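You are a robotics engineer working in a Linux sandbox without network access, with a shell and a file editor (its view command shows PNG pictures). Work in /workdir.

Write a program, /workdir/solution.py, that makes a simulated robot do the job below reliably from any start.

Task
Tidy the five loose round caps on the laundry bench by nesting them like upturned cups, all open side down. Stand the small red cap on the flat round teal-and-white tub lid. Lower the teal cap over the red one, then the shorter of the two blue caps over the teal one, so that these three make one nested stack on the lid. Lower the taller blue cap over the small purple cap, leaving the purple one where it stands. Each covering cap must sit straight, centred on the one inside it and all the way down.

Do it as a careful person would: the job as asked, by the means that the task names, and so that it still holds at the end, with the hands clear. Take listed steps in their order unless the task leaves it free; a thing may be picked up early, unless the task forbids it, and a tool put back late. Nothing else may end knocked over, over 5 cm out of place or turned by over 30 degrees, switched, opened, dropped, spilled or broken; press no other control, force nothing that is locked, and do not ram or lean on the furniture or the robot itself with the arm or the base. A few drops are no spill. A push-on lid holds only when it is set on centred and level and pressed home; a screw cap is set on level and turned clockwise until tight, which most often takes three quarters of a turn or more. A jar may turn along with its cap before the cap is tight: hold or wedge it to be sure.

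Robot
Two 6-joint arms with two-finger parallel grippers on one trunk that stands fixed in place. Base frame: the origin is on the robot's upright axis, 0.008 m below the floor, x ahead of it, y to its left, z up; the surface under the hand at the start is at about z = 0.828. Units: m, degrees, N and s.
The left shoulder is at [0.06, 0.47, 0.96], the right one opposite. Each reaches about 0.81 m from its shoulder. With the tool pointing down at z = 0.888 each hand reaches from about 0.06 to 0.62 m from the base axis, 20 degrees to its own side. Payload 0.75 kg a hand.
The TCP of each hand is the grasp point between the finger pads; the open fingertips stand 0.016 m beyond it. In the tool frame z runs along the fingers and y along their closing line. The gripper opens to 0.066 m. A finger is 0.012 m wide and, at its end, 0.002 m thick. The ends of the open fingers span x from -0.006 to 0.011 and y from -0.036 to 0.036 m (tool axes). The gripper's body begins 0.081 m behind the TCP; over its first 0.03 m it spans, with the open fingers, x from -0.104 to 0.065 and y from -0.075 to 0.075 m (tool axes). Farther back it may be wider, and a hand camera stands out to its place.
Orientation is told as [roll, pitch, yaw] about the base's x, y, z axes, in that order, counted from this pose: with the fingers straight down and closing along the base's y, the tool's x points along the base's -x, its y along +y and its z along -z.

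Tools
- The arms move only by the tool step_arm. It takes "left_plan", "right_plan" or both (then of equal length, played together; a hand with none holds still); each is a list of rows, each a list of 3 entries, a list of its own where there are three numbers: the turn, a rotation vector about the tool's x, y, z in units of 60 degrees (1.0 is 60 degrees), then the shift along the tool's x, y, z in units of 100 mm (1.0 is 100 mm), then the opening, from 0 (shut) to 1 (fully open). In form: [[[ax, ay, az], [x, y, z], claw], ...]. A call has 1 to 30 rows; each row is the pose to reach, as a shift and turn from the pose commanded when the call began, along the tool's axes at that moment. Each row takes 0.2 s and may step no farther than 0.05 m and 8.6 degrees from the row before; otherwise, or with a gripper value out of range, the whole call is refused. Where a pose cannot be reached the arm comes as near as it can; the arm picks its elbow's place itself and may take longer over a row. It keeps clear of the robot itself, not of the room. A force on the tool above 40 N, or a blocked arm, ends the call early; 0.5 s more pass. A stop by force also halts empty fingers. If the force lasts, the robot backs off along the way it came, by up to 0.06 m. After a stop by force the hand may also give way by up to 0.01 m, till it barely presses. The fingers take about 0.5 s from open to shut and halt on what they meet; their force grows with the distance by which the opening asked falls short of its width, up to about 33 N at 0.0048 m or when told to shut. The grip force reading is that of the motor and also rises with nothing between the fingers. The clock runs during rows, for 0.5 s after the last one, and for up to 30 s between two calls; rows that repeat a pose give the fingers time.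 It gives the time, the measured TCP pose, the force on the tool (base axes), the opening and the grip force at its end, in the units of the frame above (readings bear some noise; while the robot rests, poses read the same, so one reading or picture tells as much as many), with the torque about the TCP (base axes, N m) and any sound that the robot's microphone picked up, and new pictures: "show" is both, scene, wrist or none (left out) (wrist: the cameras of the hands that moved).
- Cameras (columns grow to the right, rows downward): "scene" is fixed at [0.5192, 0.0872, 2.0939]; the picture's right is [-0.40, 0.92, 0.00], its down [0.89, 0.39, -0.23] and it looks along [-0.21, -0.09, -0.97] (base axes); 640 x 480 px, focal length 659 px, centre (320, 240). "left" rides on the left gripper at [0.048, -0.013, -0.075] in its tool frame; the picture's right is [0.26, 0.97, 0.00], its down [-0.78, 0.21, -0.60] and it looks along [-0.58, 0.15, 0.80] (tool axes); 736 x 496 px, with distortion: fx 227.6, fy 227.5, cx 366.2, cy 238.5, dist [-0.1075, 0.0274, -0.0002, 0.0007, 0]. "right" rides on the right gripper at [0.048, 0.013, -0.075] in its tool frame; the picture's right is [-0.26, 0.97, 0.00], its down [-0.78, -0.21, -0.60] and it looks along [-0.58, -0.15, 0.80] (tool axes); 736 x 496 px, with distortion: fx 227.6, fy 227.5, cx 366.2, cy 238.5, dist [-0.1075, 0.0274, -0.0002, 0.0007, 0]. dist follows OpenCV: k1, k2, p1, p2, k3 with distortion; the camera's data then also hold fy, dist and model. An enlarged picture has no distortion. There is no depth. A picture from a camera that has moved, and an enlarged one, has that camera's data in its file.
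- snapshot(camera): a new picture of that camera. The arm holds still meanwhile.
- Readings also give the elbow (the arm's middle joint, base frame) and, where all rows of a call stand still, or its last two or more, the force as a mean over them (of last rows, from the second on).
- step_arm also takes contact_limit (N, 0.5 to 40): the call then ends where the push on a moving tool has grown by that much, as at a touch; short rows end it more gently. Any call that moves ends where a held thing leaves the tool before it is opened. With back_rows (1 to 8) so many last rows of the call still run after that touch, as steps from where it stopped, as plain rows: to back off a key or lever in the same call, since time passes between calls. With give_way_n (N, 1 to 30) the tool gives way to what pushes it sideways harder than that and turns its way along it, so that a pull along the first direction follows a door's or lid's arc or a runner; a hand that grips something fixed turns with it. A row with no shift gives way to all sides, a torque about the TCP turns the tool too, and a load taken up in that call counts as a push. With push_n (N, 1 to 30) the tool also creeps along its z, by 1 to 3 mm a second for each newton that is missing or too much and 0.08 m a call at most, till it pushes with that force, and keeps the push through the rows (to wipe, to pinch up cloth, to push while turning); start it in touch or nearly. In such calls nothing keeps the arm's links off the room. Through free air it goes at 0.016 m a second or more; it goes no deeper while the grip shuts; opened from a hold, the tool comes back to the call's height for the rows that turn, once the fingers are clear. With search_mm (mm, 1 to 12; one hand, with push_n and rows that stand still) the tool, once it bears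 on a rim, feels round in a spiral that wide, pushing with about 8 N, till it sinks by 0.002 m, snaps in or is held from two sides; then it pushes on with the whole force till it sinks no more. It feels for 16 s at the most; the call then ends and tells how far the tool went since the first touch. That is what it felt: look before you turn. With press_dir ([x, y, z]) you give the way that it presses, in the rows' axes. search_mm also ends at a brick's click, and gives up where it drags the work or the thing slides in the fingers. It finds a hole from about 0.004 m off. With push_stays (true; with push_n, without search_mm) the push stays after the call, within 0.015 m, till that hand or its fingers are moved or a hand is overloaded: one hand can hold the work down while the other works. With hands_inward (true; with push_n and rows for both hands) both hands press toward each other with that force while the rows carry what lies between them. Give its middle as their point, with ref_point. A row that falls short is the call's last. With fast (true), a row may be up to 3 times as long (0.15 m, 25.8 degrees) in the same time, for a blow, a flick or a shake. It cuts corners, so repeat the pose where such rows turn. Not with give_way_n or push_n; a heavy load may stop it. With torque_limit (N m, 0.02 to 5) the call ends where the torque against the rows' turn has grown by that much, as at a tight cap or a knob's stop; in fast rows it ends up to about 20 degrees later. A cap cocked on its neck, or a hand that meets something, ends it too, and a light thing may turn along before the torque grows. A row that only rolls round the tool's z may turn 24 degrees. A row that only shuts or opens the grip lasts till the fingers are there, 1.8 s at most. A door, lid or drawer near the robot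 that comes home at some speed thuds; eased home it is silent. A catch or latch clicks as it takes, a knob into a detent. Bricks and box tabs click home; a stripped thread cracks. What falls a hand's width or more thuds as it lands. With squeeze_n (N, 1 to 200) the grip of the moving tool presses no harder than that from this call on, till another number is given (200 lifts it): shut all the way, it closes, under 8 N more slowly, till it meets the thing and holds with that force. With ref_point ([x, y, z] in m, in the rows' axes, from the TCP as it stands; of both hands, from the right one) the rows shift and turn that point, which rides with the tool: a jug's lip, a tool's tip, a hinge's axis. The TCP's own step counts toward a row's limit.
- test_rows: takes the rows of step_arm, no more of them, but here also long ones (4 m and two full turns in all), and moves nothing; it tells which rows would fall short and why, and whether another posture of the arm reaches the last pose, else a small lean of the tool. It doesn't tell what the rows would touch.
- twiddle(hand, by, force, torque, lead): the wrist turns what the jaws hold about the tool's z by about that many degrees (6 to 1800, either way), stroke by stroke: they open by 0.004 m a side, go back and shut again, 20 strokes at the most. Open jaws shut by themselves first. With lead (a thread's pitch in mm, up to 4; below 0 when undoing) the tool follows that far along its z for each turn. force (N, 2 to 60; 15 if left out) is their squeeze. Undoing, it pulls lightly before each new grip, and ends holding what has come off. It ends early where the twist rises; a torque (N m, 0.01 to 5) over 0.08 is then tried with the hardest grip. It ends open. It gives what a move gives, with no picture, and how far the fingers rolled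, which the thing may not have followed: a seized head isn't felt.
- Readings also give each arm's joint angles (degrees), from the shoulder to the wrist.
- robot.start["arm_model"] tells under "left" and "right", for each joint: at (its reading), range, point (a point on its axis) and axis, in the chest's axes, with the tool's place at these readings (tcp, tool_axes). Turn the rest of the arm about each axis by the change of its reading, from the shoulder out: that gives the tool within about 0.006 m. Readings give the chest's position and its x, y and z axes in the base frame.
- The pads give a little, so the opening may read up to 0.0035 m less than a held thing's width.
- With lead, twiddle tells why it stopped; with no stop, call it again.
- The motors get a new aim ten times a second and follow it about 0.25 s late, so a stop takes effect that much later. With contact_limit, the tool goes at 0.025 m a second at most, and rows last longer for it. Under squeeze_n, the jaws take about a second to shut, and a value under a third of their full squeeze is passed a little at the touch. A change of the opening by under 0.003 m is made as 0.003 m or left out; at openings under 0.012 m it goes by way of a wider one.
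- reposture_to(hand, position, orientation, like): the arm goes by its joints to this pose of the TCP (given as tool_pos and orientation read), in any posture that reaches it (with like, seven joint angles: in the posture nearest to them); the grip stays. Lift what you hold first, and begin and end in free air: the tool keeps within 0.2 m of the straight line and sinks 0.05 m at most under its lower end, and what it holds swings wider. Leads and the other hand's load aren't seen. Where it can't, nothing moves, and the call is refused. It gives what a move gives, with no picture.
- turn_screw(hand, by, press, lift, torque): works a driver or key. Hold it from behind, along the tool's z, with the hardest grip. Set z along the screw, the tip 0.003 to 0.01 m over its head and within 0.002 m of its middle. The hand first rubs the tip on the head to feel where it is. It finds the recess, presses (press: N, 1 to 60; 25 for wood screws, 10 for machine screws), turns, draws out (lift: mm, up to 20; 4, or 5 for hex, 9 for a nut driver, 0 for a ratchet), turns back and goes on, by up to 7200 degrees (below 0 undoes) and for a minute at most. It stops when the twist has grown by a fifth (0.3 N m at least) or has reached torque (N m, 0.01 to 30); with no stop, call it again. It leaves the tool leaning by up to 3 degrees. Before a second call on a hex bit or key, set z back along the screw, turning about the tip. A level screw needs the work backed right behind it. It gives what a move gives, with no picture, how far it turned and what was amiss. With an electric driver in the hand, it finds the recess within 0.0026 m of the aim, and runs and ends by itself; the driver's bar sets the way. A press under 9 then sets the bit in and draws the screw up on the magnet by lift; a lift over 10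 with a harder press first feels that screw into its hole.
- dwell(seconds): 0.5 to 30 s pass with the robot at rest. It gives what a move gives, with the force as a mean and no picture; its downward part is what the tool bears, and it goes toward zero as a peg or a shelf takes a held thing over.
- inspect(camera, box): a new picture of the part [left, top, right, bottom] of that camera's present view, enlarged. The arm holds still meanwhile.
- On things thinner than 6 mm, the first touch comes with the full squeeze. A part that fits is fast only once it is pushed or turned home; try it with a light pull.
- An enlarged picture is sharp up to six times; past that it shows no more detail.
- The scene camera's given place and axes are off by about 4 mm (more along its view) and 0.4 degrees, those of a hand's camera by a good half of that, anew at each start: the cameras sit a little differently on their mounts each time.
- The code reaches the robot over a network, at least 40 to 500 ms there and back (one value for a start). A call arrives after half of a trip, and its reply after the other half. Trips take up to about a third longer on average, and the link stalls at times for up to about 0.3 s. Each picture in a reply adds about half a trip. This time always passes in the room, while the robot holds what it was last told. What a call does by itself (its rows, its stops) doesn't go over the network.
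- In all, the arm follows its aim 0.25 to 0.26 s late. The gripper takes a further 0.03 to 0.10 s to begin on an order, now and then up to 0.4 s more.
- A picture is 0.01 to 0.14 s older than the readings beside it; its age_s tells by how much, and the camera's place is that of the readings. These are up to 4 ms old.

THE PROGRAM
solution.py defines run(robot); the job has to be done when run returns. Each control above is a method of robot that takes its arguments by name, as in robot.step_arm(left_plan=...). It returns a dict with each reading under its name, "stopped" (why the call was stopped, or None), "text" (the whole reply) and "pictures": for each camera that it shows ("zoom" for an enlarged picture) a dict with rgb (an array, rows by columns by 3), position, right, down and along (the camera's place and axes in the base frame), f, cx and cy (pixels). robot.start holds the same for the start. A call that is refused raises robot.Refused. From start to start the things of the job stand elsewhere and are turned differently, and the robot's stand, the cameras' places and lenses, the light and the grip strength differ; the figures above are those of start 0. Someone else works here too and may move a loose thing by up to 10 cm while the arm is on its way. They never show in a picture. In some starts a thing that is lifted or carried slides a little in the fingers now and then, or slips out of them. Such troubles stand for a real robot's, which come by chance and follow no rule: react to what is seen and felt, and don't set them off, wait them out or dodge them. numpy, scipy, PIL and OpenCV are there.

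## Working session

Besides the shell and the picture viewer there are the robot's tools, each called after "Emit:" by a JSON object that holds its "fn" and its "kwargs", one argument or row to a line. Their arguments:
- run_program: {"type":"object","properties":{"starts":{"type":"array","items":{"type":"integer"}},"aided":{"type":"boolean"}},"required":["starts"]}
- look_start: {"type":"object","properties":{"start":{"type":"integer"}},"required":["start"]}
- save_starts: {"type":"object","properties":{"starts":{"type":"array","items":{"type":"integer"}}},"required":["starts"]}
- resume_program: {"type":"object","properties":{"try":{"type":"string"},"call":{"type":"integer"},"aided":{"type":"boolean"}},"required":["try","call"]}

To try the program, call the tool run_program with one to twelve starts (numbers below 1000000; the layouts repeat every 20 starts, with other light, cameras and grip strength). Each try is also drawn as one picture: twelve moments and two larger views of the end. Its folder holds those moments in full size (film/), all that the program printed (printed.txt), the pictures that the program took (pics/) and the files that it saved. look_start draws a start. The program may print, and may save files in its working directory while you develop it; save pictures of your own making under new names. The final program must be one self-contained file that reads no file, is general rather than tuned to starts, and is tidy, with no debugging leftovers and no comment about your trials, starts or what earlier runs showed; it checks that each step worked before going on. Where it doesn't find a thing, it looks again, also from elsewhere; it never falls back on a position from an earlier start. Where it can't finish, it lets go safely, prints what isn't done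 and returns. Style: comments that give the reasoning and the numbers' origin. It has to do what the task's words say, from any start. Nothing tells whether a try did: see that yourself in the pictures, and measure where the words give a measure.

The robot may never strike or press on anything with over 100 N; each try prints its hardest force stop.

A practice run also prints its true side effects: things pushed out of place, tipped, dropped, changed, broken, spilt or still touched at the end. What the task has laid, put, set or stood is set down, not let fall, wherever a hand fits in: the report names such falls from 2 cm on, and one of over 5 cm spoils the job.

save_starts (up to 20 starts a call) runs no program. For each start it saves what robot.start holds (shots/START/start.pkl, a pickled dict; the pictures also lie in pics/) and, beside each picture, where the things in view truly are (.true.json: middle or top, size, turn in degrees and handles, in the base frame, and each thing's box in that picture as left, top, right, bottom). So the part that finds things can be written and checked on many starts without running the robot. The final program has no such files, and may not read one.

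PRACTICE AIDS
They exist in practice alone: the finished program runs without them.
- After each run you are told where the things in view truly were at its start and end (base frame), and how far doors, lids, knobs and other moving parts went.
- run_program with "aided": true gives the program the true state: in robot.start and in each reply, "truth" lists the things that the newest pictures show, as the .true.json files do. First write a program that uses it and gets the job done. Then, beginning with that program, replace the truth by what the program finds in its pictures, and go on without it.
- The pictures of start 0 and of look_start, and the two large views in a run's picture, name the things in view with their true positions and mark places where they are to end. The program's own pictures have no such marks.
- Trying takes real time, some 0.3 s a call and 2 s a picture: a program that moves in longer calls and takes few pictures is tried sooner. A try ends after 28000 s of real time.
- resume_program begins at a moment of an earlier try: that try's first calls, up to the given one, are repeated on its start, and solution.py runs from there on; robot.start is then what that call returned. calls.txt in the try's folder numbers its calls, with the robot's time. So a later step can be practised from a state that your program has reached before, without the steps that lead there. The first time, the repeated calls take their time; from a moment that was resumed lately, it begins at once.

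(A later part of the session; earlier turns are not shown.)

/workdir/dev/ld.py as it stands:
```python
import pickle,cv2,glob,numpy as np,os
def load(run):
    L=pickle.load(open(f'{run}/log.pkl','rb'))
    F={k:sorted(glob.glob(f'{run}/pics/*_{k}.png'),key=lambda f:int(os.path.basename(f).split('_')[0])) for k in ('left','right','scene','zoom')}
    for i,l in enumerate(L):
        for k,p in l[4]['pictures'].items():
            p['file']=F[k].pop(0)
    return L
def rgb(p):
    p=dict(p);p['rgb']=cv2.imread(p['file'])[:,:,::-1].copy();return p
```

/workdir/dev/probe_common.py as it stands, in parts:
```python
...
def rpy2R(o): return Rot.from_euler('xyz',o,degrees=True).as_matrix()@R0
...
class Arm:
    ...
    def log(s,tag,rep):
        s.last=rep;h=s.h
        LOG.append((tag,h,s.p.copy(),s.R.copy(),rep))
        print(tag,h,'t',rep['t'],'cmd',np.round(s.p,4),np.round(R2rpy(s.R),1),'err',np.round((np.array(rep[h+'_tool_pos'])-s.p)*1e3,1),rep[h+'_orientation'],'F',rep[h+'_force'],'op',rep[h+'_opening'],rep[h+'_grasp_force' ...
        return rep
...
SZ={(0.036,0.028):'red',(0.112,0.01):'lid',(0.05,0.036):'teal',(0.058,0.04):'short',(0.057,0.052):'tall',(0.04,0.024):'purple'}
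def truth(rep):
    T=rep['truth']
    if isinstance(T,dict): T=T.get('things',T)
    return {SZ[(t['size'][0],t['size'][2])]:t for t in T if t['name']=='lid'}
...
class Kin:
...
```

View /workdir/pics/a.png

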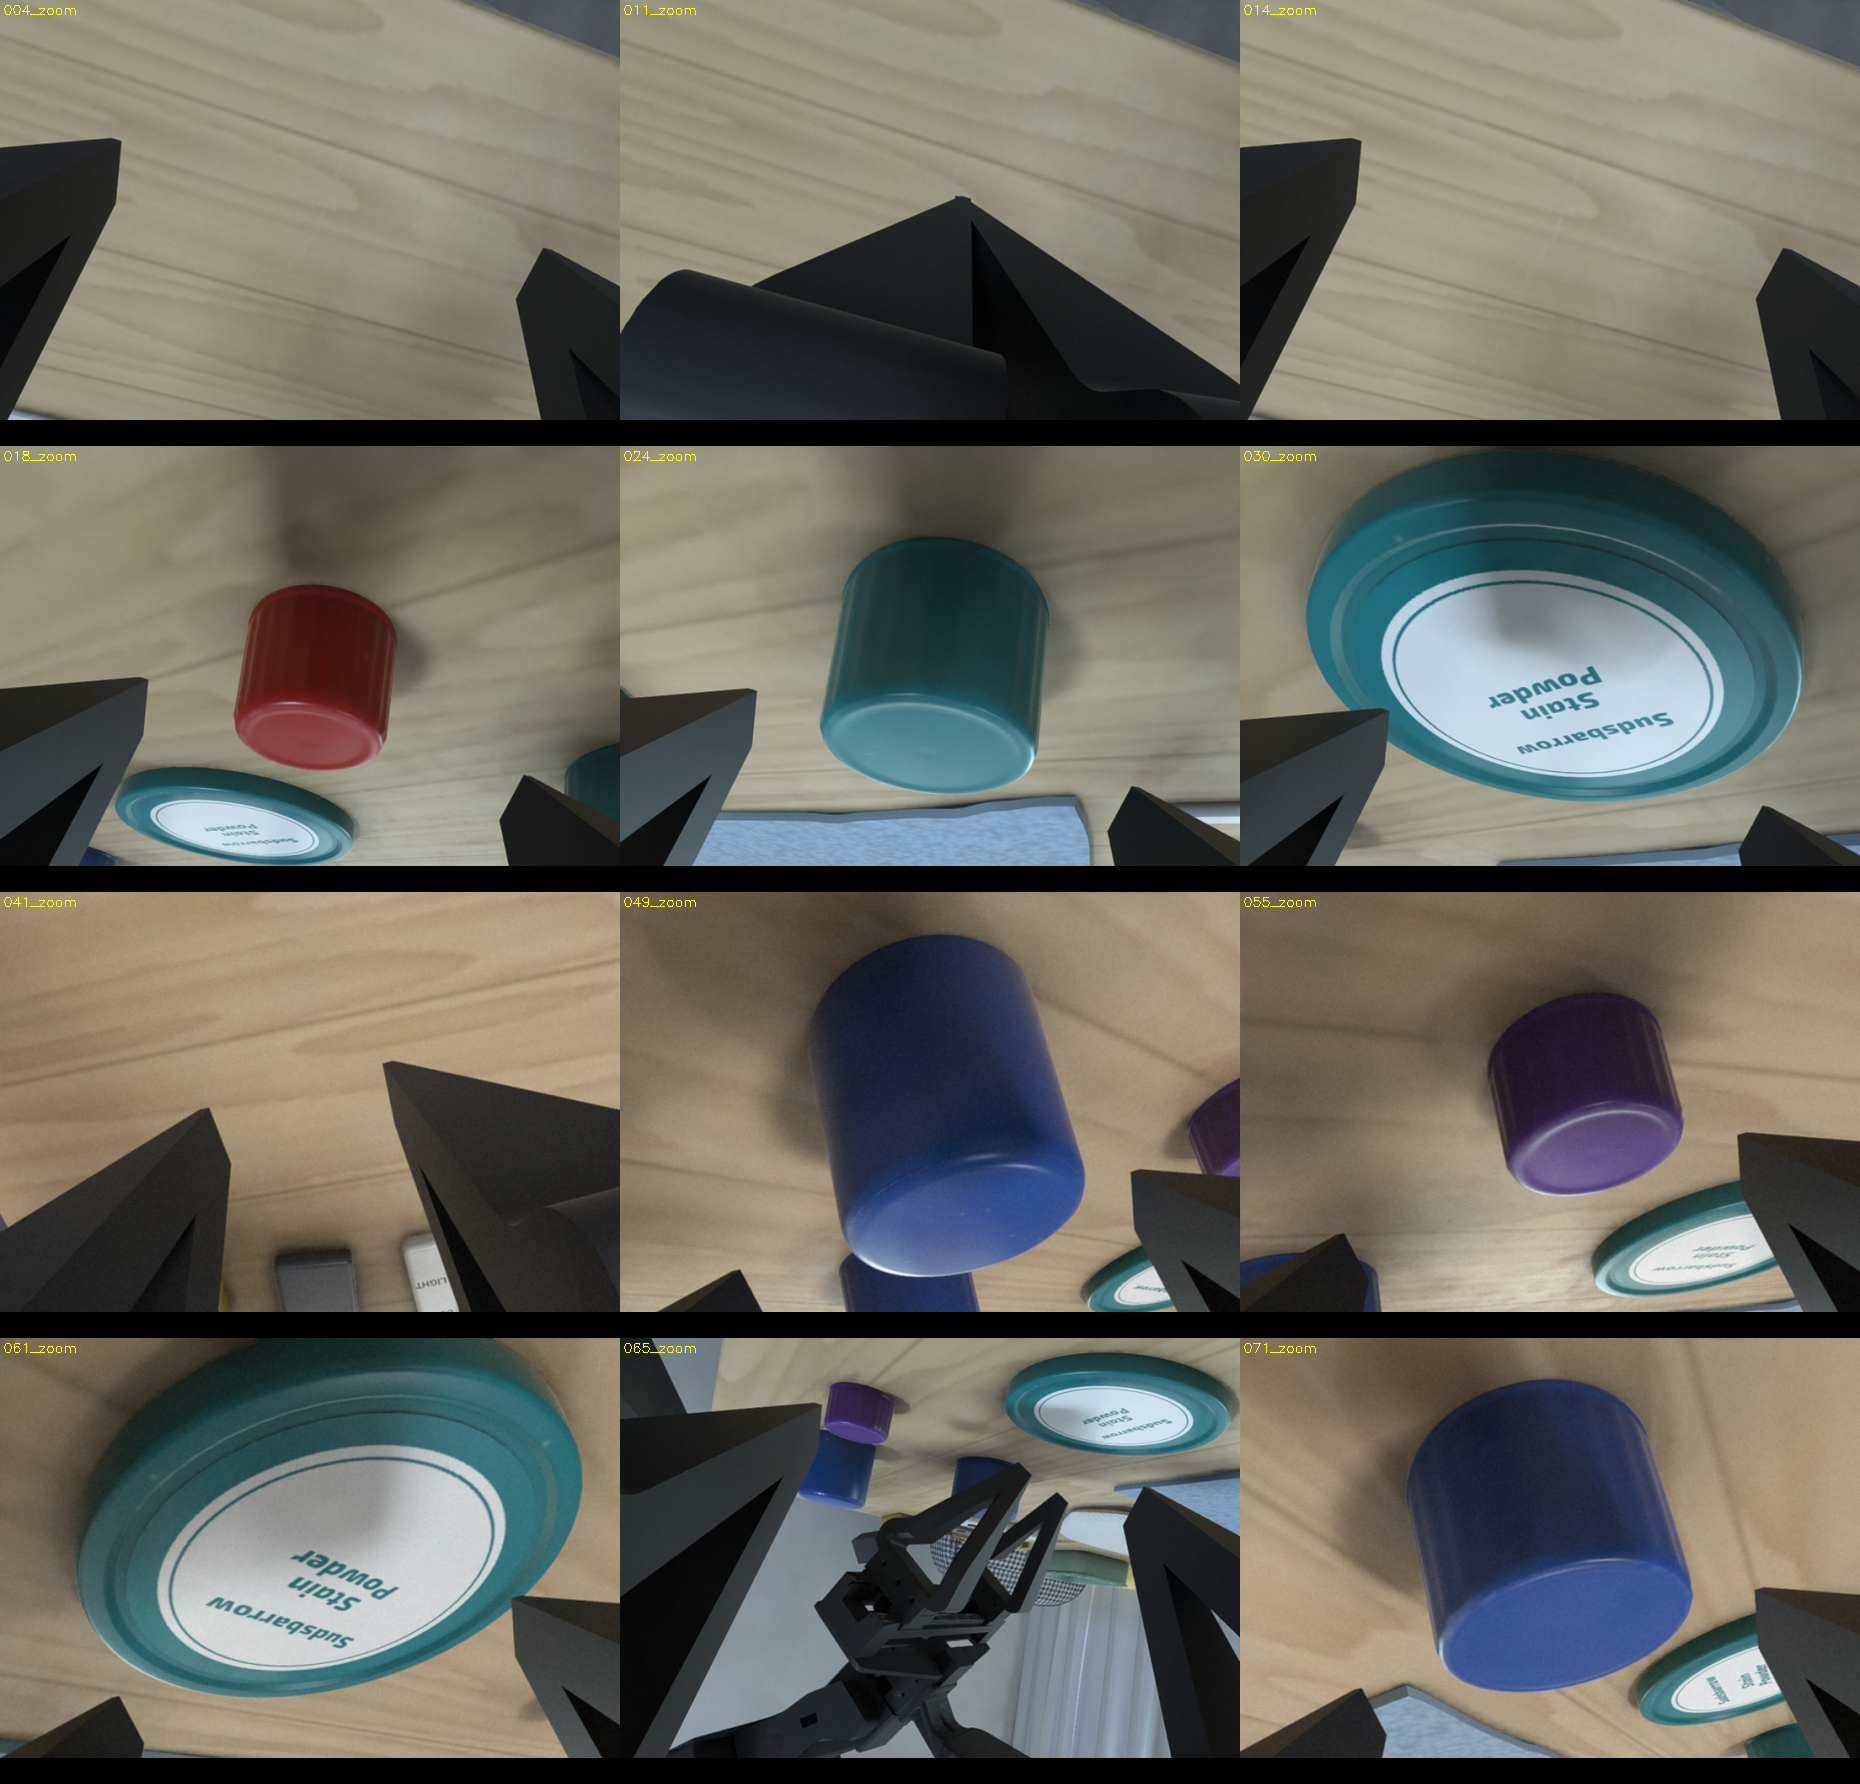

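```bash
cd /workdir; cat > dev/col.py <<'E'
import sys;sys.path.insert(0,'dev')
from probe_common import *
import json,cv2
np.set_printoptions(linewidth=200,suppress=True,precision=2)
S={}
for s in range(20):
    d=pickle.load(open(f'shots/{s}/start.pkl','rb'))
    for c in ['scene','left','right']:
        im=cv2.GaussianBlur(d['pictures'][c]['rgb'].astype(np.float32),(0,0),1)+6
        l=np.log(im);a=l[...,0]-(l[...,1]+l[...,2])/2;b=(l[...,1]-l[...,2])*0.866
        h=np.degrees(np.arctan2(b,a))%360;m=np.hypot(a,b)
        w=(h>15)&(h<80)&(m>0.12)&(im.max(2)>90);S.setdefault('wood',[]).append((np.median(h[w]),np.median(m[w])))
        w=(h>190)&(h<235)&(m>0.2)&(im[...,0]>80)
        if w.sum()>3000:S.setdefault('cloth',[]).append((np.median(h[w]),np.median(m[w])))
        if c!='scene':S.setdefault('finger',[]).append((np.median(h[350:400,:100]),np.percentile(m[200:400,:100] if c=='left' else m[200:400,-100:],90)))
        for t in json.load(open(f'shots/{s}/pics/000_{c}.true.json'))['things']:
            if t['name']!='lid' or 'box' not in t:continue
            n=SZ[(t['size'][0],t['size'][2])];x0,y0,x1,y1=t['box']
            if x0<0 or y0<0:continue
            hh=h[y0:y1,x0:x1];mm=m[y0:y1,x0:x1];w=(mm>0.45)&((hh>100)|(hh<15))
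            if w.mean()>0.3:S.setdefault(n,[]).append((np.median((hh[w]-90)%360+90),np.median(mm[w])))
for k,v in S.items():
    v=np.array(v);print(k,len(v),np.percentile(v[:,0],[0,10,50,90,100]),np.percentile(v[:,1],[0,10,50,90,100]))
E
python3 dev/col.py 2>/dev/null
```

```text
wood 60 [33.09 36.38 39.8  43.23 49.99] [0.16 0.24 0.3  0.35 0.38]
cloth 54 [195.   199.04 203.66 206.92 209.44] [0.21 0.22 0.24 0.31 0.37]
red 58 [356.62 359.76 362.57 364.75 365.88] [0.55 0.71 0.94 1.05 1.19]
teal 53 [177.38 178.71 181.9  183.67 185.62] [0.5  0.61 0.74 0.84 0.98]
short 46 [212.19 213.28 215.09 218.03 221.12] [0.52 0.58 0.74 0.85 0.91]
purple 44 [260.28 263.71 270.48 274.71 278.41] [0.48 0.5  0.58 0.61 0.66]
finger 40 [ 15.65  70.82 167.93 206.62 278.99] [0.03 0.06 0.08 0.13 0.21]
lid 16 [179.9  180.47 183.04 185.23 186.5 ] [0.56 0.7  0.81 0.88 0.9 ]
tall 44 [211.07 212.57 214.13 216.19 218.  ] [0.64 0.69 0.84 0.93 1.  ]
```

```bash
cd /workdir; cat > dev/vis.py <<'E'
from collections import namedtuple
import cv2
import numpy as np
from scipy.ndimage import gaussian_filter1d, uniform_filter1d
from scipy.spatial.transform import Rotation

MM = 0.001
UP = np.array([0.0, 0.0, 1.0])
# Hue (degrees, in the plane of log colour ratios) of each plastic: middle, half width.
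HUES = {"red": (-3, 20), "teal": (172, 26), "blue": (222, 24), "purple": (282, 36)}

def turn(vector):
    return Rotation.from_rotvec(vector).as_matrix()

def rings(profile, n=96):
    a = np.linspace(0, 2 * np.pi, n, endpoint=False)
    return np.vstack([np.c_[r * np.cos(a), r * np.sin(a), np.full(n, z)] for r, z in profile]) * MM

def cup(foot, top, height, fillet):
    arc = np.radians([0, 22, 45, 68, 90])
    return rings([(foot, 0.3)] + [(top - fillet * (1 - np.cos(a)), height - fillet * (1 - np.sin(a))) for a in arc])

Part = namedtuple("Part", "points colour sign layer")

class View:
    def __init__(self, picture):
        self.position = np.array(picture["position"], float)
        self.axes = Rotation.from_matrix(np.c_[picture["right"], picture["down"], picture["along"]]).as_matrix()
        self.f = picture["f"]
        self.centre = np.array([picture["cx"], picture["cy"]]) - 0.5
        dist = picture.get("dist")
        self.k = (0, 0) if dist is None else dist[:2]
        rgb = cv2.GaussianBlur(picture["rgb"].astype(np.float32), (0, 0), 0.8)
        self.size = np.array(rgb.shape[1::-1])
        self.log = np.log(rgb + 6)
        r, g, b = cv2.split(self.log)
        self.chroma, self.hue = cv2.cartToPolar(r - (g + b) / 2, 0.866 * (g - b), angleInDegrees=True)
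        self.tints = {}

    def tint(self, colour):
        if colour not in self.tints:
            middle, half = HUES[colour]
            off = np.abs((self.hue - middle + 180) % 360 - 180)
            self.tints[colour] = (np.clip((half - off) / 8 + 0.5, 0, 1) * np.clip((self.chroma - 0.12) / 0.5, 0, 1)).astype(np.float32)
        return self.tints[colour]

    def rays(self, points):
        local = (np.atleast_2d(points) - self.position) @ self.axes
        depth = np.maximum(local[:, 2], 1e-3)
        return local[:, :2] / depth[:, None], depth

    def pixels(self, rays):
        r2 = (rays ** 2).sum(-1, keepdims=True)
        return rays * (1 + self.k[0] * r2 + self.k[1] * r2 ** 2) * self.f + self.centre

    def hull(self, points):
        points = points[(points - self.position) @ self.axes[:, 2] > 0.008]
        if len(points) < 3:
            return points
        order = cv2.convexHull((self.rays(points)[0]*1000).astype(np.float32), returnPoints=False)
        return points[order[:, 0]]

    def sample(self, image, rays):
        at = self.pixels(rays).astype(np.float32)
        return cv2.remap(image, at[..., 0], at[..., 1], cv2.INTER_LINEAR, borderMode=cv2.BORDER_REPLICATE)

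    def shows(self, rays):
        at = self.pixels(rays)
        return ((at > 1) & (at < self.size - 2)).all(-1)


def outline(view, corners, spacing=0.8 * MM):
    loop = np.vstack([corners, corners[:1]])
    run = np.r_[0, np.cumsum(np.linalg.norm(np.diff(loop, axis=0), axis=1))]
    at = np.arange(spacing / 2, run[-1], spacing)
    points = np.stack([np.interp(at, run, c) for c in loop.T], 1)
    rays = view.rays(points)[0]
    along = np.roll(rays, -1, 0) - np.roll(rays, 1, 0)
    normals = np.c_[along[:, 1], -along[:, 0]]
    return points, normals / (np.linalg.norm(normals, axis=1, keepdims=True) + 1e-12)


def covered(view, corners, points, margin=0.0):
    if len(corners) < 3:
        return np.zeros(len(points), bool)
    polygon = (view.rays(corners)[0] * 1000).astype(np.float32)
    rays, depth = view.rays(points)
    inside = np.array([cv2.pointPolygonTest(polygon, (float(x), float(y)), True) for x, y in rays * 1000])
    return inside / 1000 * depth > -margin


def find_edges(view, part, points, normals, reach):
    rays, depth = view.rays(points)
    step = np.median(depth) / view.f * 0.5
    band = max(int(1.3 * MM / step), 5) | 1
    n = int(reach / step) + 2
    offsets = np.arange(-n - band, n + band + 1) * step
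    lines = rays[:, None] + normals[:, None] * (offsets[None] / depth[:, None])[..., None]
    tint = uniform_filter1d(view.sample(view.tint(part.colour), lines), band, axis=1)
    drop = part.sign * (np.roll(tint, band // 2 + 1, 1) - np.roll(tint, -(band // 2 + 1), 1))
    slope = np.linalg.norm(gaussian_filter1d(view.sample(view.log, lines), 1.0, axis=1, order=1), axis=2)
    slope *= np.exp(view.sample(view.log, lines).mean(2) * 0.7) / 20
    score = (slope * np.clip(drop, 0, 0.4))[:, band:-band]
    best = score.argmax(1) + band
    row = np.arange(len(best))
    for _ in range(2):
        best += np.stack([slope[row, best + k] for k in (-1, 0, 1)]).argmax(0) - 1
    low, mid, high = (slope[row, best + k] for k in (-1, 0, 1))
    shift = np.clip(0.5 * (high - low) / np.maximum(2 * mid - low - high, 1e-9), -1, 1)
    found = rays + normals * ((offsets[best] + shift * step) / depth)[:, None]
    good = (drop[row, best] > 0.08) & (mid > 0.012) & view.shows(found)
    return found, good


def fit(view, parts, place, guess, spread, reaches, screens=(), mean=None, dbg=None):
    x = np.array(guess, float)
    mean = x.copy() if mean is None else mean
    screens = [view.hull(s) for s in screens]
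    for reach in reaches:
        poses = place(x)
        hulls = [view.hull(p.points @ R.T + t) for p, (R, t) in zip(parts, poses)]
        edges, expected = [], np.zeros(len(parts))
        for i, (part, (R, t)) in enumerate(zip(parts, poses)):
            if len(hulls[i]) < 3: continue
            points, normals = outline(view, hulls[i])
            free = view.shows(view.rays(points)[0])
            for j, other in enumerate(parts):
                if j != i and other.layer <= part.layer:
                    free &= ~covered(view, hulls[j], points, 1.5 * MM * (other.layer < part.layer))
            for screen in screens:
                free &= ~covered(view, screen, points, 1.5 * MM)
            expected[i] = free.sum()
            if free.any():
                points, normals = points[free], normals[free]
                found, good = find_edges(view, part, points, normals, reach)
                edges.append((i, (points[good] - t) @ R, normals[good], found[good]))

        def misses(x):
            poses = place(x)
            out = [np.zeros(0)]
            for i, points, normals, found in edges:
                rays, depth = view.rays(points @ poses[i][0].T + poses[i][1])
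                out.append(((rays - found) * normals).sum(1) * depth)
            return np.concatenate(out)

        for scale in (reach / 2, reach / 4, reach / 6):
            miss = misses(x)
            J = np.stack([(misses(x + d) - miss) / 1e-5 for d in np.eye(len(x)) * 1e-5], 1)
            weight = 1 / (1 + (miss / scale) ** 2) ** 2 / (0.4 * MM) ** 2
            H = J.T @ (J * weight[:, None]) + np.diag(spread ** -2.0)
            x -= np.linalg.solve(H, J.T @ (weight * miss) + (x - mean) / spread ** 2)
    miss = misses(x)
    if dbg is not None: dbg.update(edges=edges, miss=miss, hulls=hulls)
    return x, (np.abs(miss) < 0.4 * MM).sum() / max(expected.sum(), 1), np.sqrt(np.diag(np.linalg.inv(H)))


def match(view, colour, points, screens=()):
    """Coarse"""
    shrink = 4
    tint = cv2.resize(view.tint(colour), None, fx=1 / shrink, fy=1 / shrink, interpolation=cv2.INTER_AREA) - 0.3
    for screen in screens:
        cv2.fillPoly(tint, [np.int32(view.pixels(view.rays(view.hull(screen))[0]) / shrink)], 0)
    polygon = view.pixels(view.rays(view.hull(points))[0]) / shrink
    corner = np.floor(polygon.min(0)) - 6
    w, h = np.int32(polygon.max(0) - corner) + 7
    body = np.zeros((h, w), np.float32)
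    cv2.fillPoly(body, [np.int32(np.round(polygon - corner))], 1)
    template = 2 * body - cv2.dilate(body, np.ones((7, 7)))
    padded = cv2.copyMakeBorder(tint, h, h, w, w, cv2.BORDER_CONSTANT, value=0)
    _, _, _, at = cv2.minMaxLoc(cv2.matchTemplate(padded, template, cv2.TM_CCORR))
    return (np.array(at) - (w, h) - corner) * shrink

def draw(view,rgb,dbg):
    im=rgb.copy()
    for h in dbg['hulls']:
        if len(h)>2: cv2.polylines(im,[np.int32(view.pixels(view.rays(outline(view,h)[0])[0]).clip(-5e3,5e3)*16)],True,(255,255,255),1,cv2.LINE_AA,4)
    if dbg['edges']:
      F=np.vstack([e[3] for e in dbg['edges']])
      for p,m in zip(view.pixels(F),dbg['miss']):
        cv2.circle(im,tuple(np.int32(p*16)),24,(0,255,0) if abs(m)<0.2*MM else (255,255,0) if abs(m)<0.4*MM else (255,0,0),-1,cv2.LINE_AA,4)
    return im
E
cat > dev/shape.py <<'E'
import sys;sys.path.insert(0,'dev')
from probe_common import *
from ld import *
from vis import *
from scipy.optimize import least_squares
np.set_printoptions(linewidth=200,suppress=True,precision=2)
L=load('runs/004_start0');T=truth(L[0][4])
# rim, height, foot, top, fillet, beadh
P={'red':[18,28,17.7,17.5,2,1.5],'teal':[25,36,24.7,24.5,2,1.5],'short':[29,40,28.7,28.5,2,1.5],'tall':[28.5,52,28.4,27,4,1.0],'purple':[20,24,19.7,19.5,2,1.5],'lid':[56,9.6,55.5,2,40,8.5]}
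COL={'short':'blue','tall':'blue','lid':'teal'}
def parts(n,p):
    c=COL.get(n,n)
    if n=='lid':return [Part(cup(p[0],p[2],p[1],p[3]),c,1,2),Part(rings([(p[4],p[5])]),c,-1,1)]
    if n=='tall':return [Part(cup(p[0],p[3],p[1],p[4]),c,1,0)]
    return [Part(cup(p[2],p[3],p[1],p[4]),c,1,0),Part(rings([(p[0],0.3),(p[0],p[5])]),c,1,0)]
def finger(r,h):
    R=rpy2R(r[h+'_orientation']);o=r[h+'_opening']/2
    return [np.array([[x,s*(o+y),z] for x,y,z in [(.006,0,.016),(-.006,0,.016),(.006,.002,.016),(.027,0,-.035),(.027,.025,-.035),(-.008,0,-.06),(-.008,.025,-.06)]])@R.T+r[h+'_tool_pos'] for s in (1,-1)]
if __name__=='__main__':
  ims=[]
  for n in P:
    V=[]
    for i,l in enumerate(L):
        if l[1]: last=l
        if l[0] in('z_'+n,'w_'+n):
            p=rgb(l[4]['pictures']['zoom']);v=View(p);c=np.array(T[n]['centre']);c[2]=0.828
            ps=parts(n,P[n]);sc=finger(last[4],last[1])
            for k in range(2):
                s=match(v,ps[0].colour,ps[0].points+c,sc);c=c+v.axes[:,:2]@s/v.f*v.rays(c)[1][0]
            place=lambda x:[(turn([x[3],x[4],0]),x[:3])]*2
            d={};x,q,sd=fit(v,ps,place,np.r_[c,0,0],np.array([.05,.05,.05,.1,.1]),np.array([6,6,4,3,2,1,1])*MM,sc,dbg=d)
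            V.append([v,x,sc,p,last])
    def res(z,show=False):
        p=np.array(P[n],float);p[free]=z;o=[]
        for w in V:
            d={};x,q,sd=fit(w[0],parts(n,p),place,w[1],np.array([.05,.05,.05,.1,.1]),np.array([1.2,1.2])*MM,w[2],dbg=d)
            o.append(np.mean(np.minimum(np.abs(d['miss'])/MM,0.3)))
            if show:
                tcp=np.array(w[4][4][w[4][1]+'_tool_pos']);E=turn([x[3],x[4],0]).T
                print(n,w[4][1],'tcp true-read',(np.r_[T[n]['centre'][:2],0.828]-E@(x[:3]-tcp)-tcp)*1e3,'tilt',np.degrees(x[3:]),'q',round(q,2),sd[:3]*1e3,np.degrees(sd[3:]),round(o[-1],3))
                if w is V[0]:ims.append(draw(w[0],w[3]['rgb'],d)[:496])
        return np.mean(o)
    from scipy.optimize import minimize
    free=[2,3,4,5] if n=='lid' else [3,4] if n=='tall' else [2,3,4]
    z=np.array(P[n],float)[free]
    r=minimize(res,z,method='Nelder-Mead',options=dict(initial_simplex=np.vstack([z,z-0.4*np.eye(len(z))]),xatol=0.03,fatol=3e-4,maxfev=120))
    print(n,r.x);res(r.x,True)
  cv2.imwrite('pics/a.png',cv2.resize(np.vstack([np.hstack(ims[:3]),np.hstack(ims[3:])])[:,:,::-1],None,fx=.85,fy=.85,interpolation=cv2.INTER_AREA))
E
time python3 dev/shape.py
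```

```text
red [17.69 17.79  2.18]
red left tcp true-read [-6.09  0.42  1.51] tilt [-3.67  0.27] q 0.9 [0.31 0.3  0.19] [0.53 0.57] 0.107
red left tcp true-read [-6.21  0.66  1.94] tilt [-3.64 -0.02] q 0.95 [0.27 0.26 0.17] [0.5  0.52] 0.082
teal [24.6  24.48  1.27]
teal left tcp true-read [-4.71 -0.9   1.11] tilt [-2.15 -0.67] q 0.95 [0.2  0.12 0.11] [0.26 0.33] 0.075
teal left tcp true-read [-5.15 -1.07  1.02] tilt [-2.3 -0.3] q 0.94 [0.2  0.13 0.12] [0.26 0.33] 0.081
short [28.27 28.11  0.24]
short right tcp true-read [ 1.6  -1.3   2.12] tilt [-0.46 -3.44] q 0.81 [0.11 0.17 0.1 ] [0.28 0.22] 0.098
short right tcp true-read [ 1.65 -1.39  2.48] tilt [-0.27 -3.56] q 0.78 [0.11 0.18 0.11] [0.29 0.25] 0.11
tall [27.77  3.68]
tall right tcp true-read [ 1.8  -4.23 -1.79] tilt [-0.93 -2.43] q 0.52 [0.23 0.29 0.16] [0.48 0.43] 0.12
tall right tcp true-read [ 1.75 -4.09 -1.27] tilt [-0.62 -2.58] q 0.55 [0.24 0.32 0.17] [0.5  0.45] 0.127
purple [20.08 19.4   2.15]
purple right tcp true-read [ 6.08 -6.13 -0.5 ] tilt [ 0.1  -0.43] q 0.72 [0.38 0.2  0.22] [0.47 0.55] 0.127
purple right tcp true-read [ 5.56 -6.39 -0.56] tilt [ 0.04 -0.41] q 0.7 [0.39 0.22 0.23] [0.49 0.56] 0.132
lid [56.13  1.12 40.45  8.38]
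lid left tcp true-read [-7.07  2.67  1.24] tilt [-2.17  0.59] q 0.88 [0.06 0.06 0.05] [0.05 0.05] 0.075
lid left tcp true-read [-7.06  2.66  1.26] tilt [-2.15  0.59] q 0.88 [0.06 0.06 0.05] [0.05 0.06] 0.097
lid right tcp true-read [ 1.33 -6.63 -0.52] tilt [-0.55 -2.47] q 0.87 [0.06 0.07 0.06] [0.05 0.05] 0.081
lid right tcp true-read [ 1.34 -6.62 -0.6 ] tilt [-0.63 -2.42] q 0.85 [0.06 0.07 0.06] [0.06 0.05] 0.102
real	0m16.886s
user	0m16.943s
sys	0m0.112s
```

View /workdir/pics/a.png

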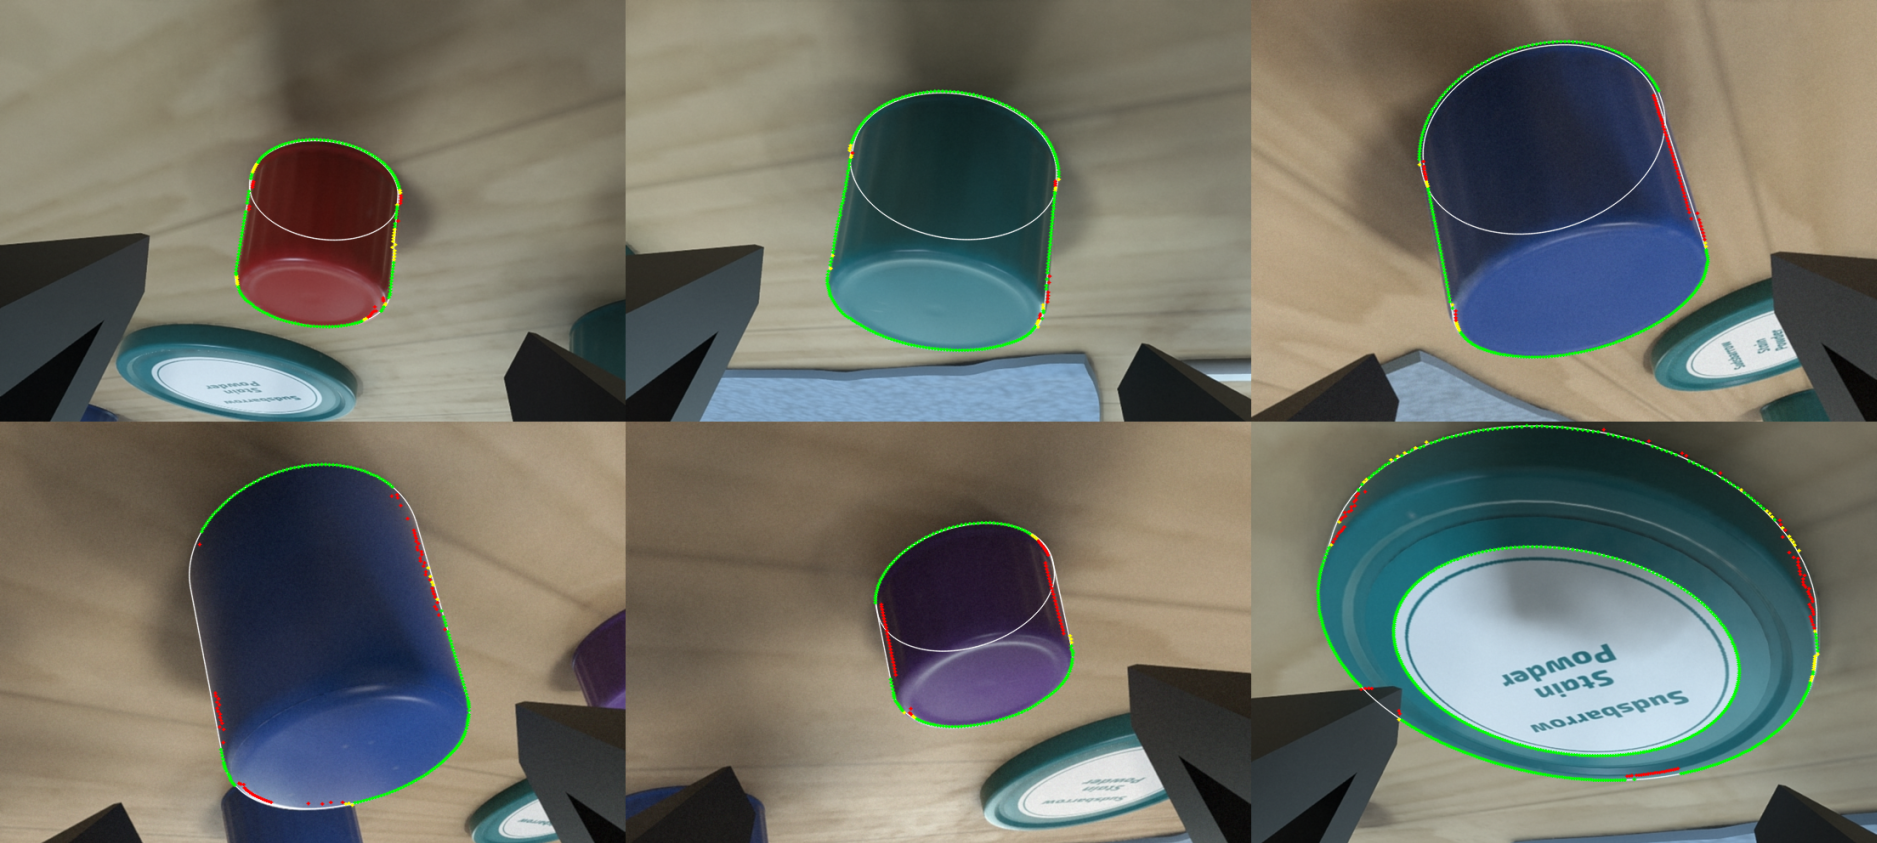

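```bash
cd /workdir; python3 - <<'E'
s=open('dev/vis.py').read()
a=s.index('def find_edges');b=s.index('def fit(')
s=s[:a]+'''def find_edges(view, part, points, normals, reach):
    rays, depth = view.rays(points)
    step = 0.5 * np.median(depth) / view.f
    band = max(int(1.3 * MM / step), 5) | 1
    n = int(reach / step) + 2
    offsets = np.arange(-n - 4 * band, n + 4 * band + 1) * step
    lines = rays[:, None] + normals[:, None] * (part.sign * offsets / depth[:, None])[..., None]
    tint = uniform_filter1d(view.sample(view.tint(part.colour), lines), band, axis=1)
    within = [np.roll(tint, k * band + band // 2 + 1, 1) for k in range(3)]
    drop = np.maximum(within[0], 0.7 * np.maximum(within[1], within[2])) - np.roll(tint, -band // 2 - 1, 1)
    root = np.exp(view.sample(view.log, lines) / 2)
    slope = np.linalg.norm(gaussian_filter1d(root, 1.2, axis=1, order=1), axis=2)
    score = (slope * np.clip(drop + 0.05, 0, 0.35))[:, 4 * band:-4 * band]
    best = score.argmax(1) + 4 * band
    row = np.arange(len(best))
    for _ in range(2):
        best += np.stack([slope[row, best + k] for k in (-1, 0, 1)]).argmax(0) - 1
    low, mid, high = (slope[row, best + k] for k in (-1, 0, 1))
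    shift = np.clip(0.5 * (high - low) / np.maximum(2 * mid - low - high, 1e-9), -1, 1)
    found = rays + normals * (part.sign * (offsets[best] + shift * step) / depth)[:, None]
    good = (drop[row, best] > 0.03) & (mid > 0.08) & view.shows(found)
    return found, good


'''+s[b:]
open('dev/vis.py','w').write(s)
E
python3 dev/shape.py | cut -c1-150
cat > dev/an3b.py <<'E'
import sys;sys.path.insert(0,'dev')
from shape import *
L=load('runs/003_start0');K=Kin(L[0][4],'right')
ps=parts('lid',[56,9.6,56,1.2,40.4,8.4]);place=lambda x:[(turn([x[3],x[4],0]),x[:3])]*2
x=np.r_[0.443,0.015,0.828,np.radians([-.6,-2.4])];D={}
for tag,h,p,R,r in L[3:-1]:
    v=View(rgb(r['pictures']['right']))
    x,q,sd=fit(v,ps,place,x,np.array([.05,.05,.05,.1,.1]),np.array([6,4,2,1.2,1.2])*MM,finger(r,'right'))
    Q=Rot.from_euler('z',-51.3,degrees=True).as_matrix()
    tcp=np.array(r['right_tool_pos']);E=turn([x[3],x[4],0]).T
    D.setdefault(tag,[]).append(np.r_[Q@(np.array([.444,.009,.828])-E@(x[:3]-tcp)-tcp)*1e3,(Q@np.degrees([x[3],x[4],0]))[:2],q])
np.set_printoptions(precision=1)
for j in range(6):
    a=np.array(D[f'j{j}']);print('joint',j,'mean',a.mean(0),'std',np.round(a.std(0),2).tolist())
    for k,n in enumerate(['rad','lat','z','roll','pitch']):
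        if np.ptp(a[:,k])>(0.8 if k<3 else 0.4):print('  ',n,a[:,k])
E
python3 dev/an3b.py
```

```text
red [17.69 17.76  1.97]
red left tcp true-read [-6.27  0.59  1.64] tilt [-3.65  0.31] q 0.9 [0.31 0.29 0.19] [0.53 0.57] 0.109
red left tcp true-read [-6.47  0.88  2.05] tilt [-3.56  0.05] q 0.95 [0.27 0.26 0.17] [0.49 0.51] 0.08
teal [24.54 24.53  1.34]
teal left tcp true-read [-4.86 -1.08  1.01] tilt [-2.29 -0.48] q 0.93 [0.2  0.13 0.12] [0.26 0.33] 0.082
teal left tcp true-read [-5.2  -1.14  1.03] tilt [-2.38 -0.26] q 0.94 [0.2  0.13 0.12] [0.26 0.33] 0.077
short [29.42 28.97  1.27]
short right tcp true-read [ 1.1  -1.6   3.17] tilt [ 0.24 -3.37] q 0.83 [0.09 0.19 0.11] [0.29 0.22] 0.101
short right tcp true-read [ 1.18 -1.85  3.33] tilt [ 0.21 -3.47] q 0.77 [0.11 0.2  0.12] [0.31 0.24] 0.115
tall [26.15  3.81]
tall right tcp true-read [ 5.07 -5.09 -2.77] tilt [-2.04 -4.51] q 0.7 [0.19 0.22 0.13] [0.5  0.42] 0.154
tall right tcp true-read [ 5.13 -4.94 -1.9 ] tilt [-1.62 -4.86] q 0.72 [0.21 0.25 0.14] [0.56 0.47] 0.172
purple [22.03 20.78  0.19]
purple right tcp true-read [-0.57 -9.45  7.62] tilt [ 1.33 -2.24] q 0.89 [0.3  0.15 0.18] [0.36 0.44] 0.094
purple right tcp true-read [-1.14 -9.93  7.2 ] tilt [ 1.   -2.06] q 0.87 [0.31 0.15 0.18] [0.34 0.43] 0.096
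lid [56.24  1.34 40.47  8.37]
lid left tcp true-read [-7.08  2.66  1.26] tilt [-2.2   0.58] q 0.86 [0.06 0.06 0.05] [0.05 0.05] 0.08
lid left tcp true-read [-7.05  2.63  1.27] tilt [-2.17  0.57] q 0.87 [0.06 0.06 0.05] [0.05 0.06] 0.097
lid right tcp true-read [ 1.34 -6.57 -0.55] tilt [-0.54 -2.46] q 0.92 [0.06 0.06 0.06] [0.05 0.05] 0.079
lid right tcp true-read [ 1.35 -6.6  -0.58] tilt [-0.59 -2.44] q 0.91 [0.05 0.06 0.06] [0.06 0.05] 0.093
joint 0 mean [-3.3 -3.2 -0.2 -2.3 -1.1  0.9] std [0.46, 0.15, 0.1, 0.05, 0.04, 0.01]
   rad [-3.2 -3.5 -3.9 -4.  -3.8 -3.9 -3.7 -3.6 -3.5 -3.3 -3.3 -3.1 -2.8 -2.5 -2.5 -2.6 -2.7 -2.8 -3.  -3.2 -3.3 -3.6]
joint 1 mean [-3.6 -3.  -0.4 -2.2 -1.1  0.9] std [0.15, 0.14, 0.21, 0.04, 0.03, 0.02]
joint 2 mean [-3.6 -3.1 -0.3 -2.2 -1.1  0.9] std [0.28, 0.43, 0.24, 0.06, 0.04, 0.04]
   rad [-3.6 -3.5 -3.8 -3.7 -4.  -4.1 -3.7 -4.  -3.6 -3.7 -3.5 -3.6 -3.5 -3.5 -3.3 -3.3 -3.4 -2.9 -3.5 -3.7 -3.2 -3.7]
   lat [-3.2 -2.9 -3.5 -3.8 -3.6 -3.7 -3.6 -3.5 -3.4 -3.5 -3.  -3.  -2.8 -2.5 -2.6 -2.3 -2.5 -2.7 -3.  -3.1 -3.3 -3.4]
   z [-0.4 -0.3 -0.2 -0.4 -0.4 -0.8 -0.4 -0.3 -0.4 -0.5 -0.3 -0.2 -0.1 -0.3 -0.4 -0.  -0.2  0.5 -0.2 -0.4  0.1 -0.5]
joint 3 mean [-3.8 -3.4 -0.4 -2.1 -1.1  0.9] std [0.19, 0.25, 0.15, 0.06, 0.07, 0.01]
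   rad [-3.9 -4.4 -3.9 -4.  -4.  -4.  -4.1 -3.9 -4.  -3.8 -3.8 -3.8 -3.7 -3.6 -3.7 -3.5 -3.8 -3.7 -3.7 -3.6 -3.7 -4. ]
   lat [-3.4 -3.1 -3.6 -3.9 -3.7 -2.9 -3.1 -3.2 -3.3 -3.5 -3.3 -3.4 -3.6 -3.7 -3.8 -3.7 -3.8 -3.4 -3.4 -3.5 -3.3 -3.1]
joint 4 mean [-3.9 -3.2 -0.4 -2.2 -1.1  0.9] std [0.28, 0.34, 0.15, 0.12, 0.04, 0.03]
   rad [-3.8 -3.8 -4.2 -4.2 -4.2 -4.3 -4.3 -4.5 -3.9 -4.  -4.  -3.8 -3.9 -3.6 -3.4 -3.5 -3.6 -3.7 -3.8 -3.8 -4.  -3.8]
   lat [-3.3 -3.4 -3.5 -3.7 -3.8 -3.5 -3.6 -3.3 -3.6 -3.2 -3.1 -2.9 -2.8 -2.8 -2.6 -2.8 -2.7 -3.  -3.1 -3.2 -3.2 -3.6]
   roll [-2.1 -2.1 -2.1 -2.1 -2.  -2.  -2.  -1.9 -2.2 -2.2 -2.2 -2.2 -2.3 -2.3 -2.4 -2.4 -2.3 -2.2 -2.2 -2.2 -2.1 -2. ]
joint 5 mean [-4.1 -3.4 -0.3 -2.1 -1.1  0.9] std [0.12, 0.12, 0.12, 0.04, 0.04, 0.01]
```

```bash
cd /workdir; python3 - <<'E'
s=open('dev/vis.py').read()
s=s.replace('''        if colour not in self.tints:
''','''        if colour == "dark":
            level = self.log.mean(2)
            return np.clip((np.percentile(level, 70) - level - 0.2) / 0.5, 0, 1).astype(np.float32)
        if colour not in self.tints:
''')
open('dev/vis.py','w').write(s)
E
cat > dev/fing.py <<'E'
import sys;sys.path.insert(0,'dev')
from shape import *
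from scipy.optimize import minimize
def tips(o,p):
    w,t,xd,xe,ye,g0=p
    pts=np.array([(w,0,16),(-w,0,16),(w,t,16),(-w,t,16),(xd,0,-4),(xe,0,-4),(xe,ye,-4),(xd,ye,-4)])*MM
    return [Part((pts+[0,o/2+g0*MM,0])*[1,s,1],'dark',1,0) for s in (1,-1)]
V=[]
for l in L:
    if l[1]:last=l
    if l[0].startswith('tips') and not l[0].endswith('_0'):
        h=last[1];r=last[4];pic=rgb(l[4]['pictures']['zoom']);v=View(pic)
        s=L[0][4];R=Rot.from_matrix(np.array(s['arm_model'][h]['tool_axes']).T).as_matrix();v0=View(rgb(s['pictures'][h]))
        v.axes=R.T@v0.axes;v.position=R.T@(v0.position-s[h+'_tool_pos'])
        V.append((h,v,r[h+'_opening'],pic))
print([v[2] for v in V],V[0][1].position,V[-1][1].position,[k for k in L[4][4]])
place=lambda x:[(np.eye(3),x)]*2
def f(p,show=False):
    X={'left':[],'right':[]};c=0;ims=[]
    for h,v,o,pic in V:
        d={};x,q,sd=fit(v,tips(o,p),place,X0[h],np.full(3,0.01),np.array(RE)*MM,dbg=d,mean=np.zeros(3));X[h].append(x);c+=np.mean(np.minimum(np.abs(d['miss'])/MM,0.3))/len(V)
        if show:print(h,o,x*1e3,q,sd*1e3);ims.append(draw(v,pic['rgb'],d))
    if show:cv2.imwrite('pics/a.png',np.hstack([ims[0],ims[6]])[:,:,::-1])
    f.X={h:np.mean(X[h],0) for h in X}
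    return c+sum(np.linalg.norm(np.std(X[h],0)) for h in X)/MM*0.05
p=np.array([6,1.6,-6,13,7,0.]);X0={'left':np.zeros(3),'right':np.zeros(3)};RE=[8,6,4,3,2,1];f(p);X0=f.X;RE=[2,1]
r=minimize(f,p,method='Nelder-Mead',options=dict(initial_simplex=np.vstack([p,p+np.diag([.4,.4,1,1,1,.4])]),maxfev=400));print(r.x,r.fun);f(r.x,True)
A=[]
for s in range(20):
    d=pickle.load(open(f'shots/{s}/start.pkl','rb'))
    for h in ('left','right'):
        v=View(d['pictures'][h]);R=rpy2R(d[h+'_orientation']);v.axes=R.T@v.axes;v.position=R.T@(v.position-d[h+'_tool_pos'])
        x,q,sd=fit(v,tips(0.066,r.x),place,np.zeros(3),np.full(3,0.01),np.array([8,8,6,4,3,2,1.2])*MM)
        A.append(np.r_[x*1e3,x@v.axes*1e3,q,v.position*1e3*[1,1 if h=='right' else -1,1]])
A=np.array(A);print(A.mean(0),A.std(0),A.min(0),A.max(0),sep='\n')
E
python3 dev/fing.py
```

```text
[0.066, 0.0461, 0.026, 0.066, 0.066, 0.0461, 0.026, 0.066] [ 0.05 -0.01 -0.07] [ 0.05  0.01 -0.07] ['stopped', 'text', '3.52 times; it has an f, cx and cy of its own', 'truth', 'pictures']
[ 6.07  2.   -6.35 10.59  9.34  0.17] 0.14554551622831063
left 0.066 [1.15 3.73 3.08] 0.6050955414012739 [0.1  0.07 0.23]
left 0.0461 [1.12 3.68 2.97] 0.5339805825242718 [0.14 0.1  0.36]
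left 0.026 [1.1  3.85 3.12] 0.5283018867924528 [0.22 0.11 0.56]
left 0.066 [1.15 3.73 3.08] 0.5987261146496815 [0.1  0.07 0.23]
right 0.066 [ 2.42 -0.65 -0.52] 0.6081081081081081 [0.1  0.09 0.26]
right 0.0461 [ 2.42 -0.58 -0.63] 0.5 [0.12 0.08 0.33]
right 0.026 [ 2.42 -0.78 -0.53] 0.5339805825242718 [0.31 0.13 0.81]
right 0.066 [ 2.42 -0.64 -0.52] 0.5878378378378378 [0.1  0.09 0.26]
[  2.36   0.01   0.21   0.08  -1.82  -1.09   0.52  48.13  11.82 -74.38]
[1.92 1.45 2.12 1.73 1.67 2.37 0.02 0.28 0.18 0.25]
[ -1.63  -3.68  -3.37  -4.25  -5.56  -5.22   0.43  47.6   11.5  -74.92]
[  7.72   3.57   6.14   3.75   1.17   5.89   0.57  48.82  12.2  -73.78]
```

View /workdir/pics/a.png

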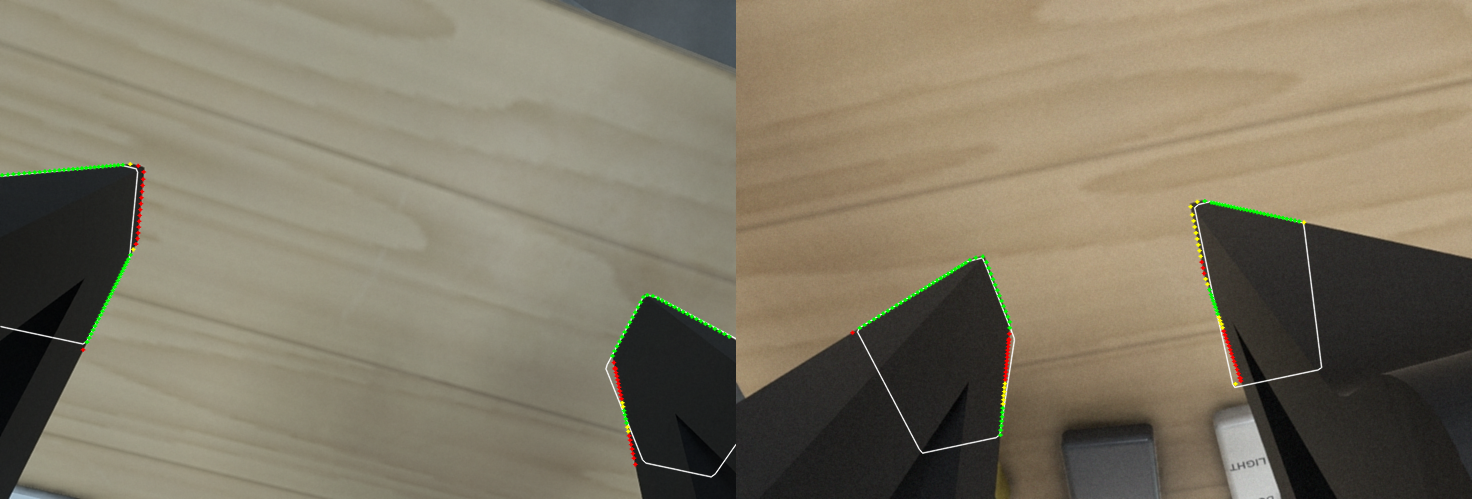

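```bash
cd /workdir; python3 - <<'E'
s=open('dev/fing.py').read()
s=s.replace("w,t,xd,xe,ye,g0=p","w,t,xd,xe,ye,g0,yb=p").replace("[(w,0,16),(-w,0,16),(w,t,16),(-w,t,16),(xd,0,-4),(xe,0,-4),","[(2.5+w,0,16),(2.5-w,0,16),(2.5+w,t,16),(2.5-w,t,16),(xd,yb,-4),(xe,yb,-4),")
s=s.replace("[6,1.6,-6,13,7,0.]","[6,2,-5,13,10,-0.6,1.2]").replace("[.4,.4,1,1,1,.4]","[.4,.4,1,1,1,.4,.4]").replace("maxfev=400","maxfev=700")
open('dev/fing.py','w').write(s)
E
python3 dev/fing.py | tail -13
```

```text
[ 4.98  2.32 -9.87 10.61 14.02 -0.02  2.1 ] 0.07093164431000597
left 0.066 [-0.39  4.14  3.52] 0.9104477611940298 [0.08 0.05 0.19]
left 0.0461 [-0.62  4.22  3.74] 0.6396396396396397 [0.09 0.06 0.25]
left 0.026 [-0.67  4.25  3.69] 0.6339285714285714 [0.17 0.08 0.44]
left 0.066 [-0.39  4.14  3.52] 0.9104477611940298 [0.08 0.05 0.19]
right 0.066 [ 1.02 -0.91 -0.48] 0.8898305084745762 [0.08 0.05 0.19]
right 0.0461 [ 0.84 -0.98 -0.24] 0.6064814814814815 [0.1  0.05 0.27]
right 0.026 [ 0.8  -1.01 -0.36] 0.59375 [0.18 0.07 0.48]
right 0.066 [ 1.02 -0.91 -0.47] 0.8813559322033898 [0.08 0.05 0.19]
[  1.06  -0.02   0.06   0.06  -0.66  -0.41   0.63  48.13  11.82 -74.38]
[1.98 1.67 2.26 1.74 1.71 2.52 0.03 0.28 0.18 0.25]
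[ -3.03  -4.08  -3.87  -4.26  -4.51  -4.91   0.53  47.6   11.5  -74.92]
[  6.52   4.06   6.21   3.86   2.4    6.81   0.65  48.82  12.2  -73.78]
```

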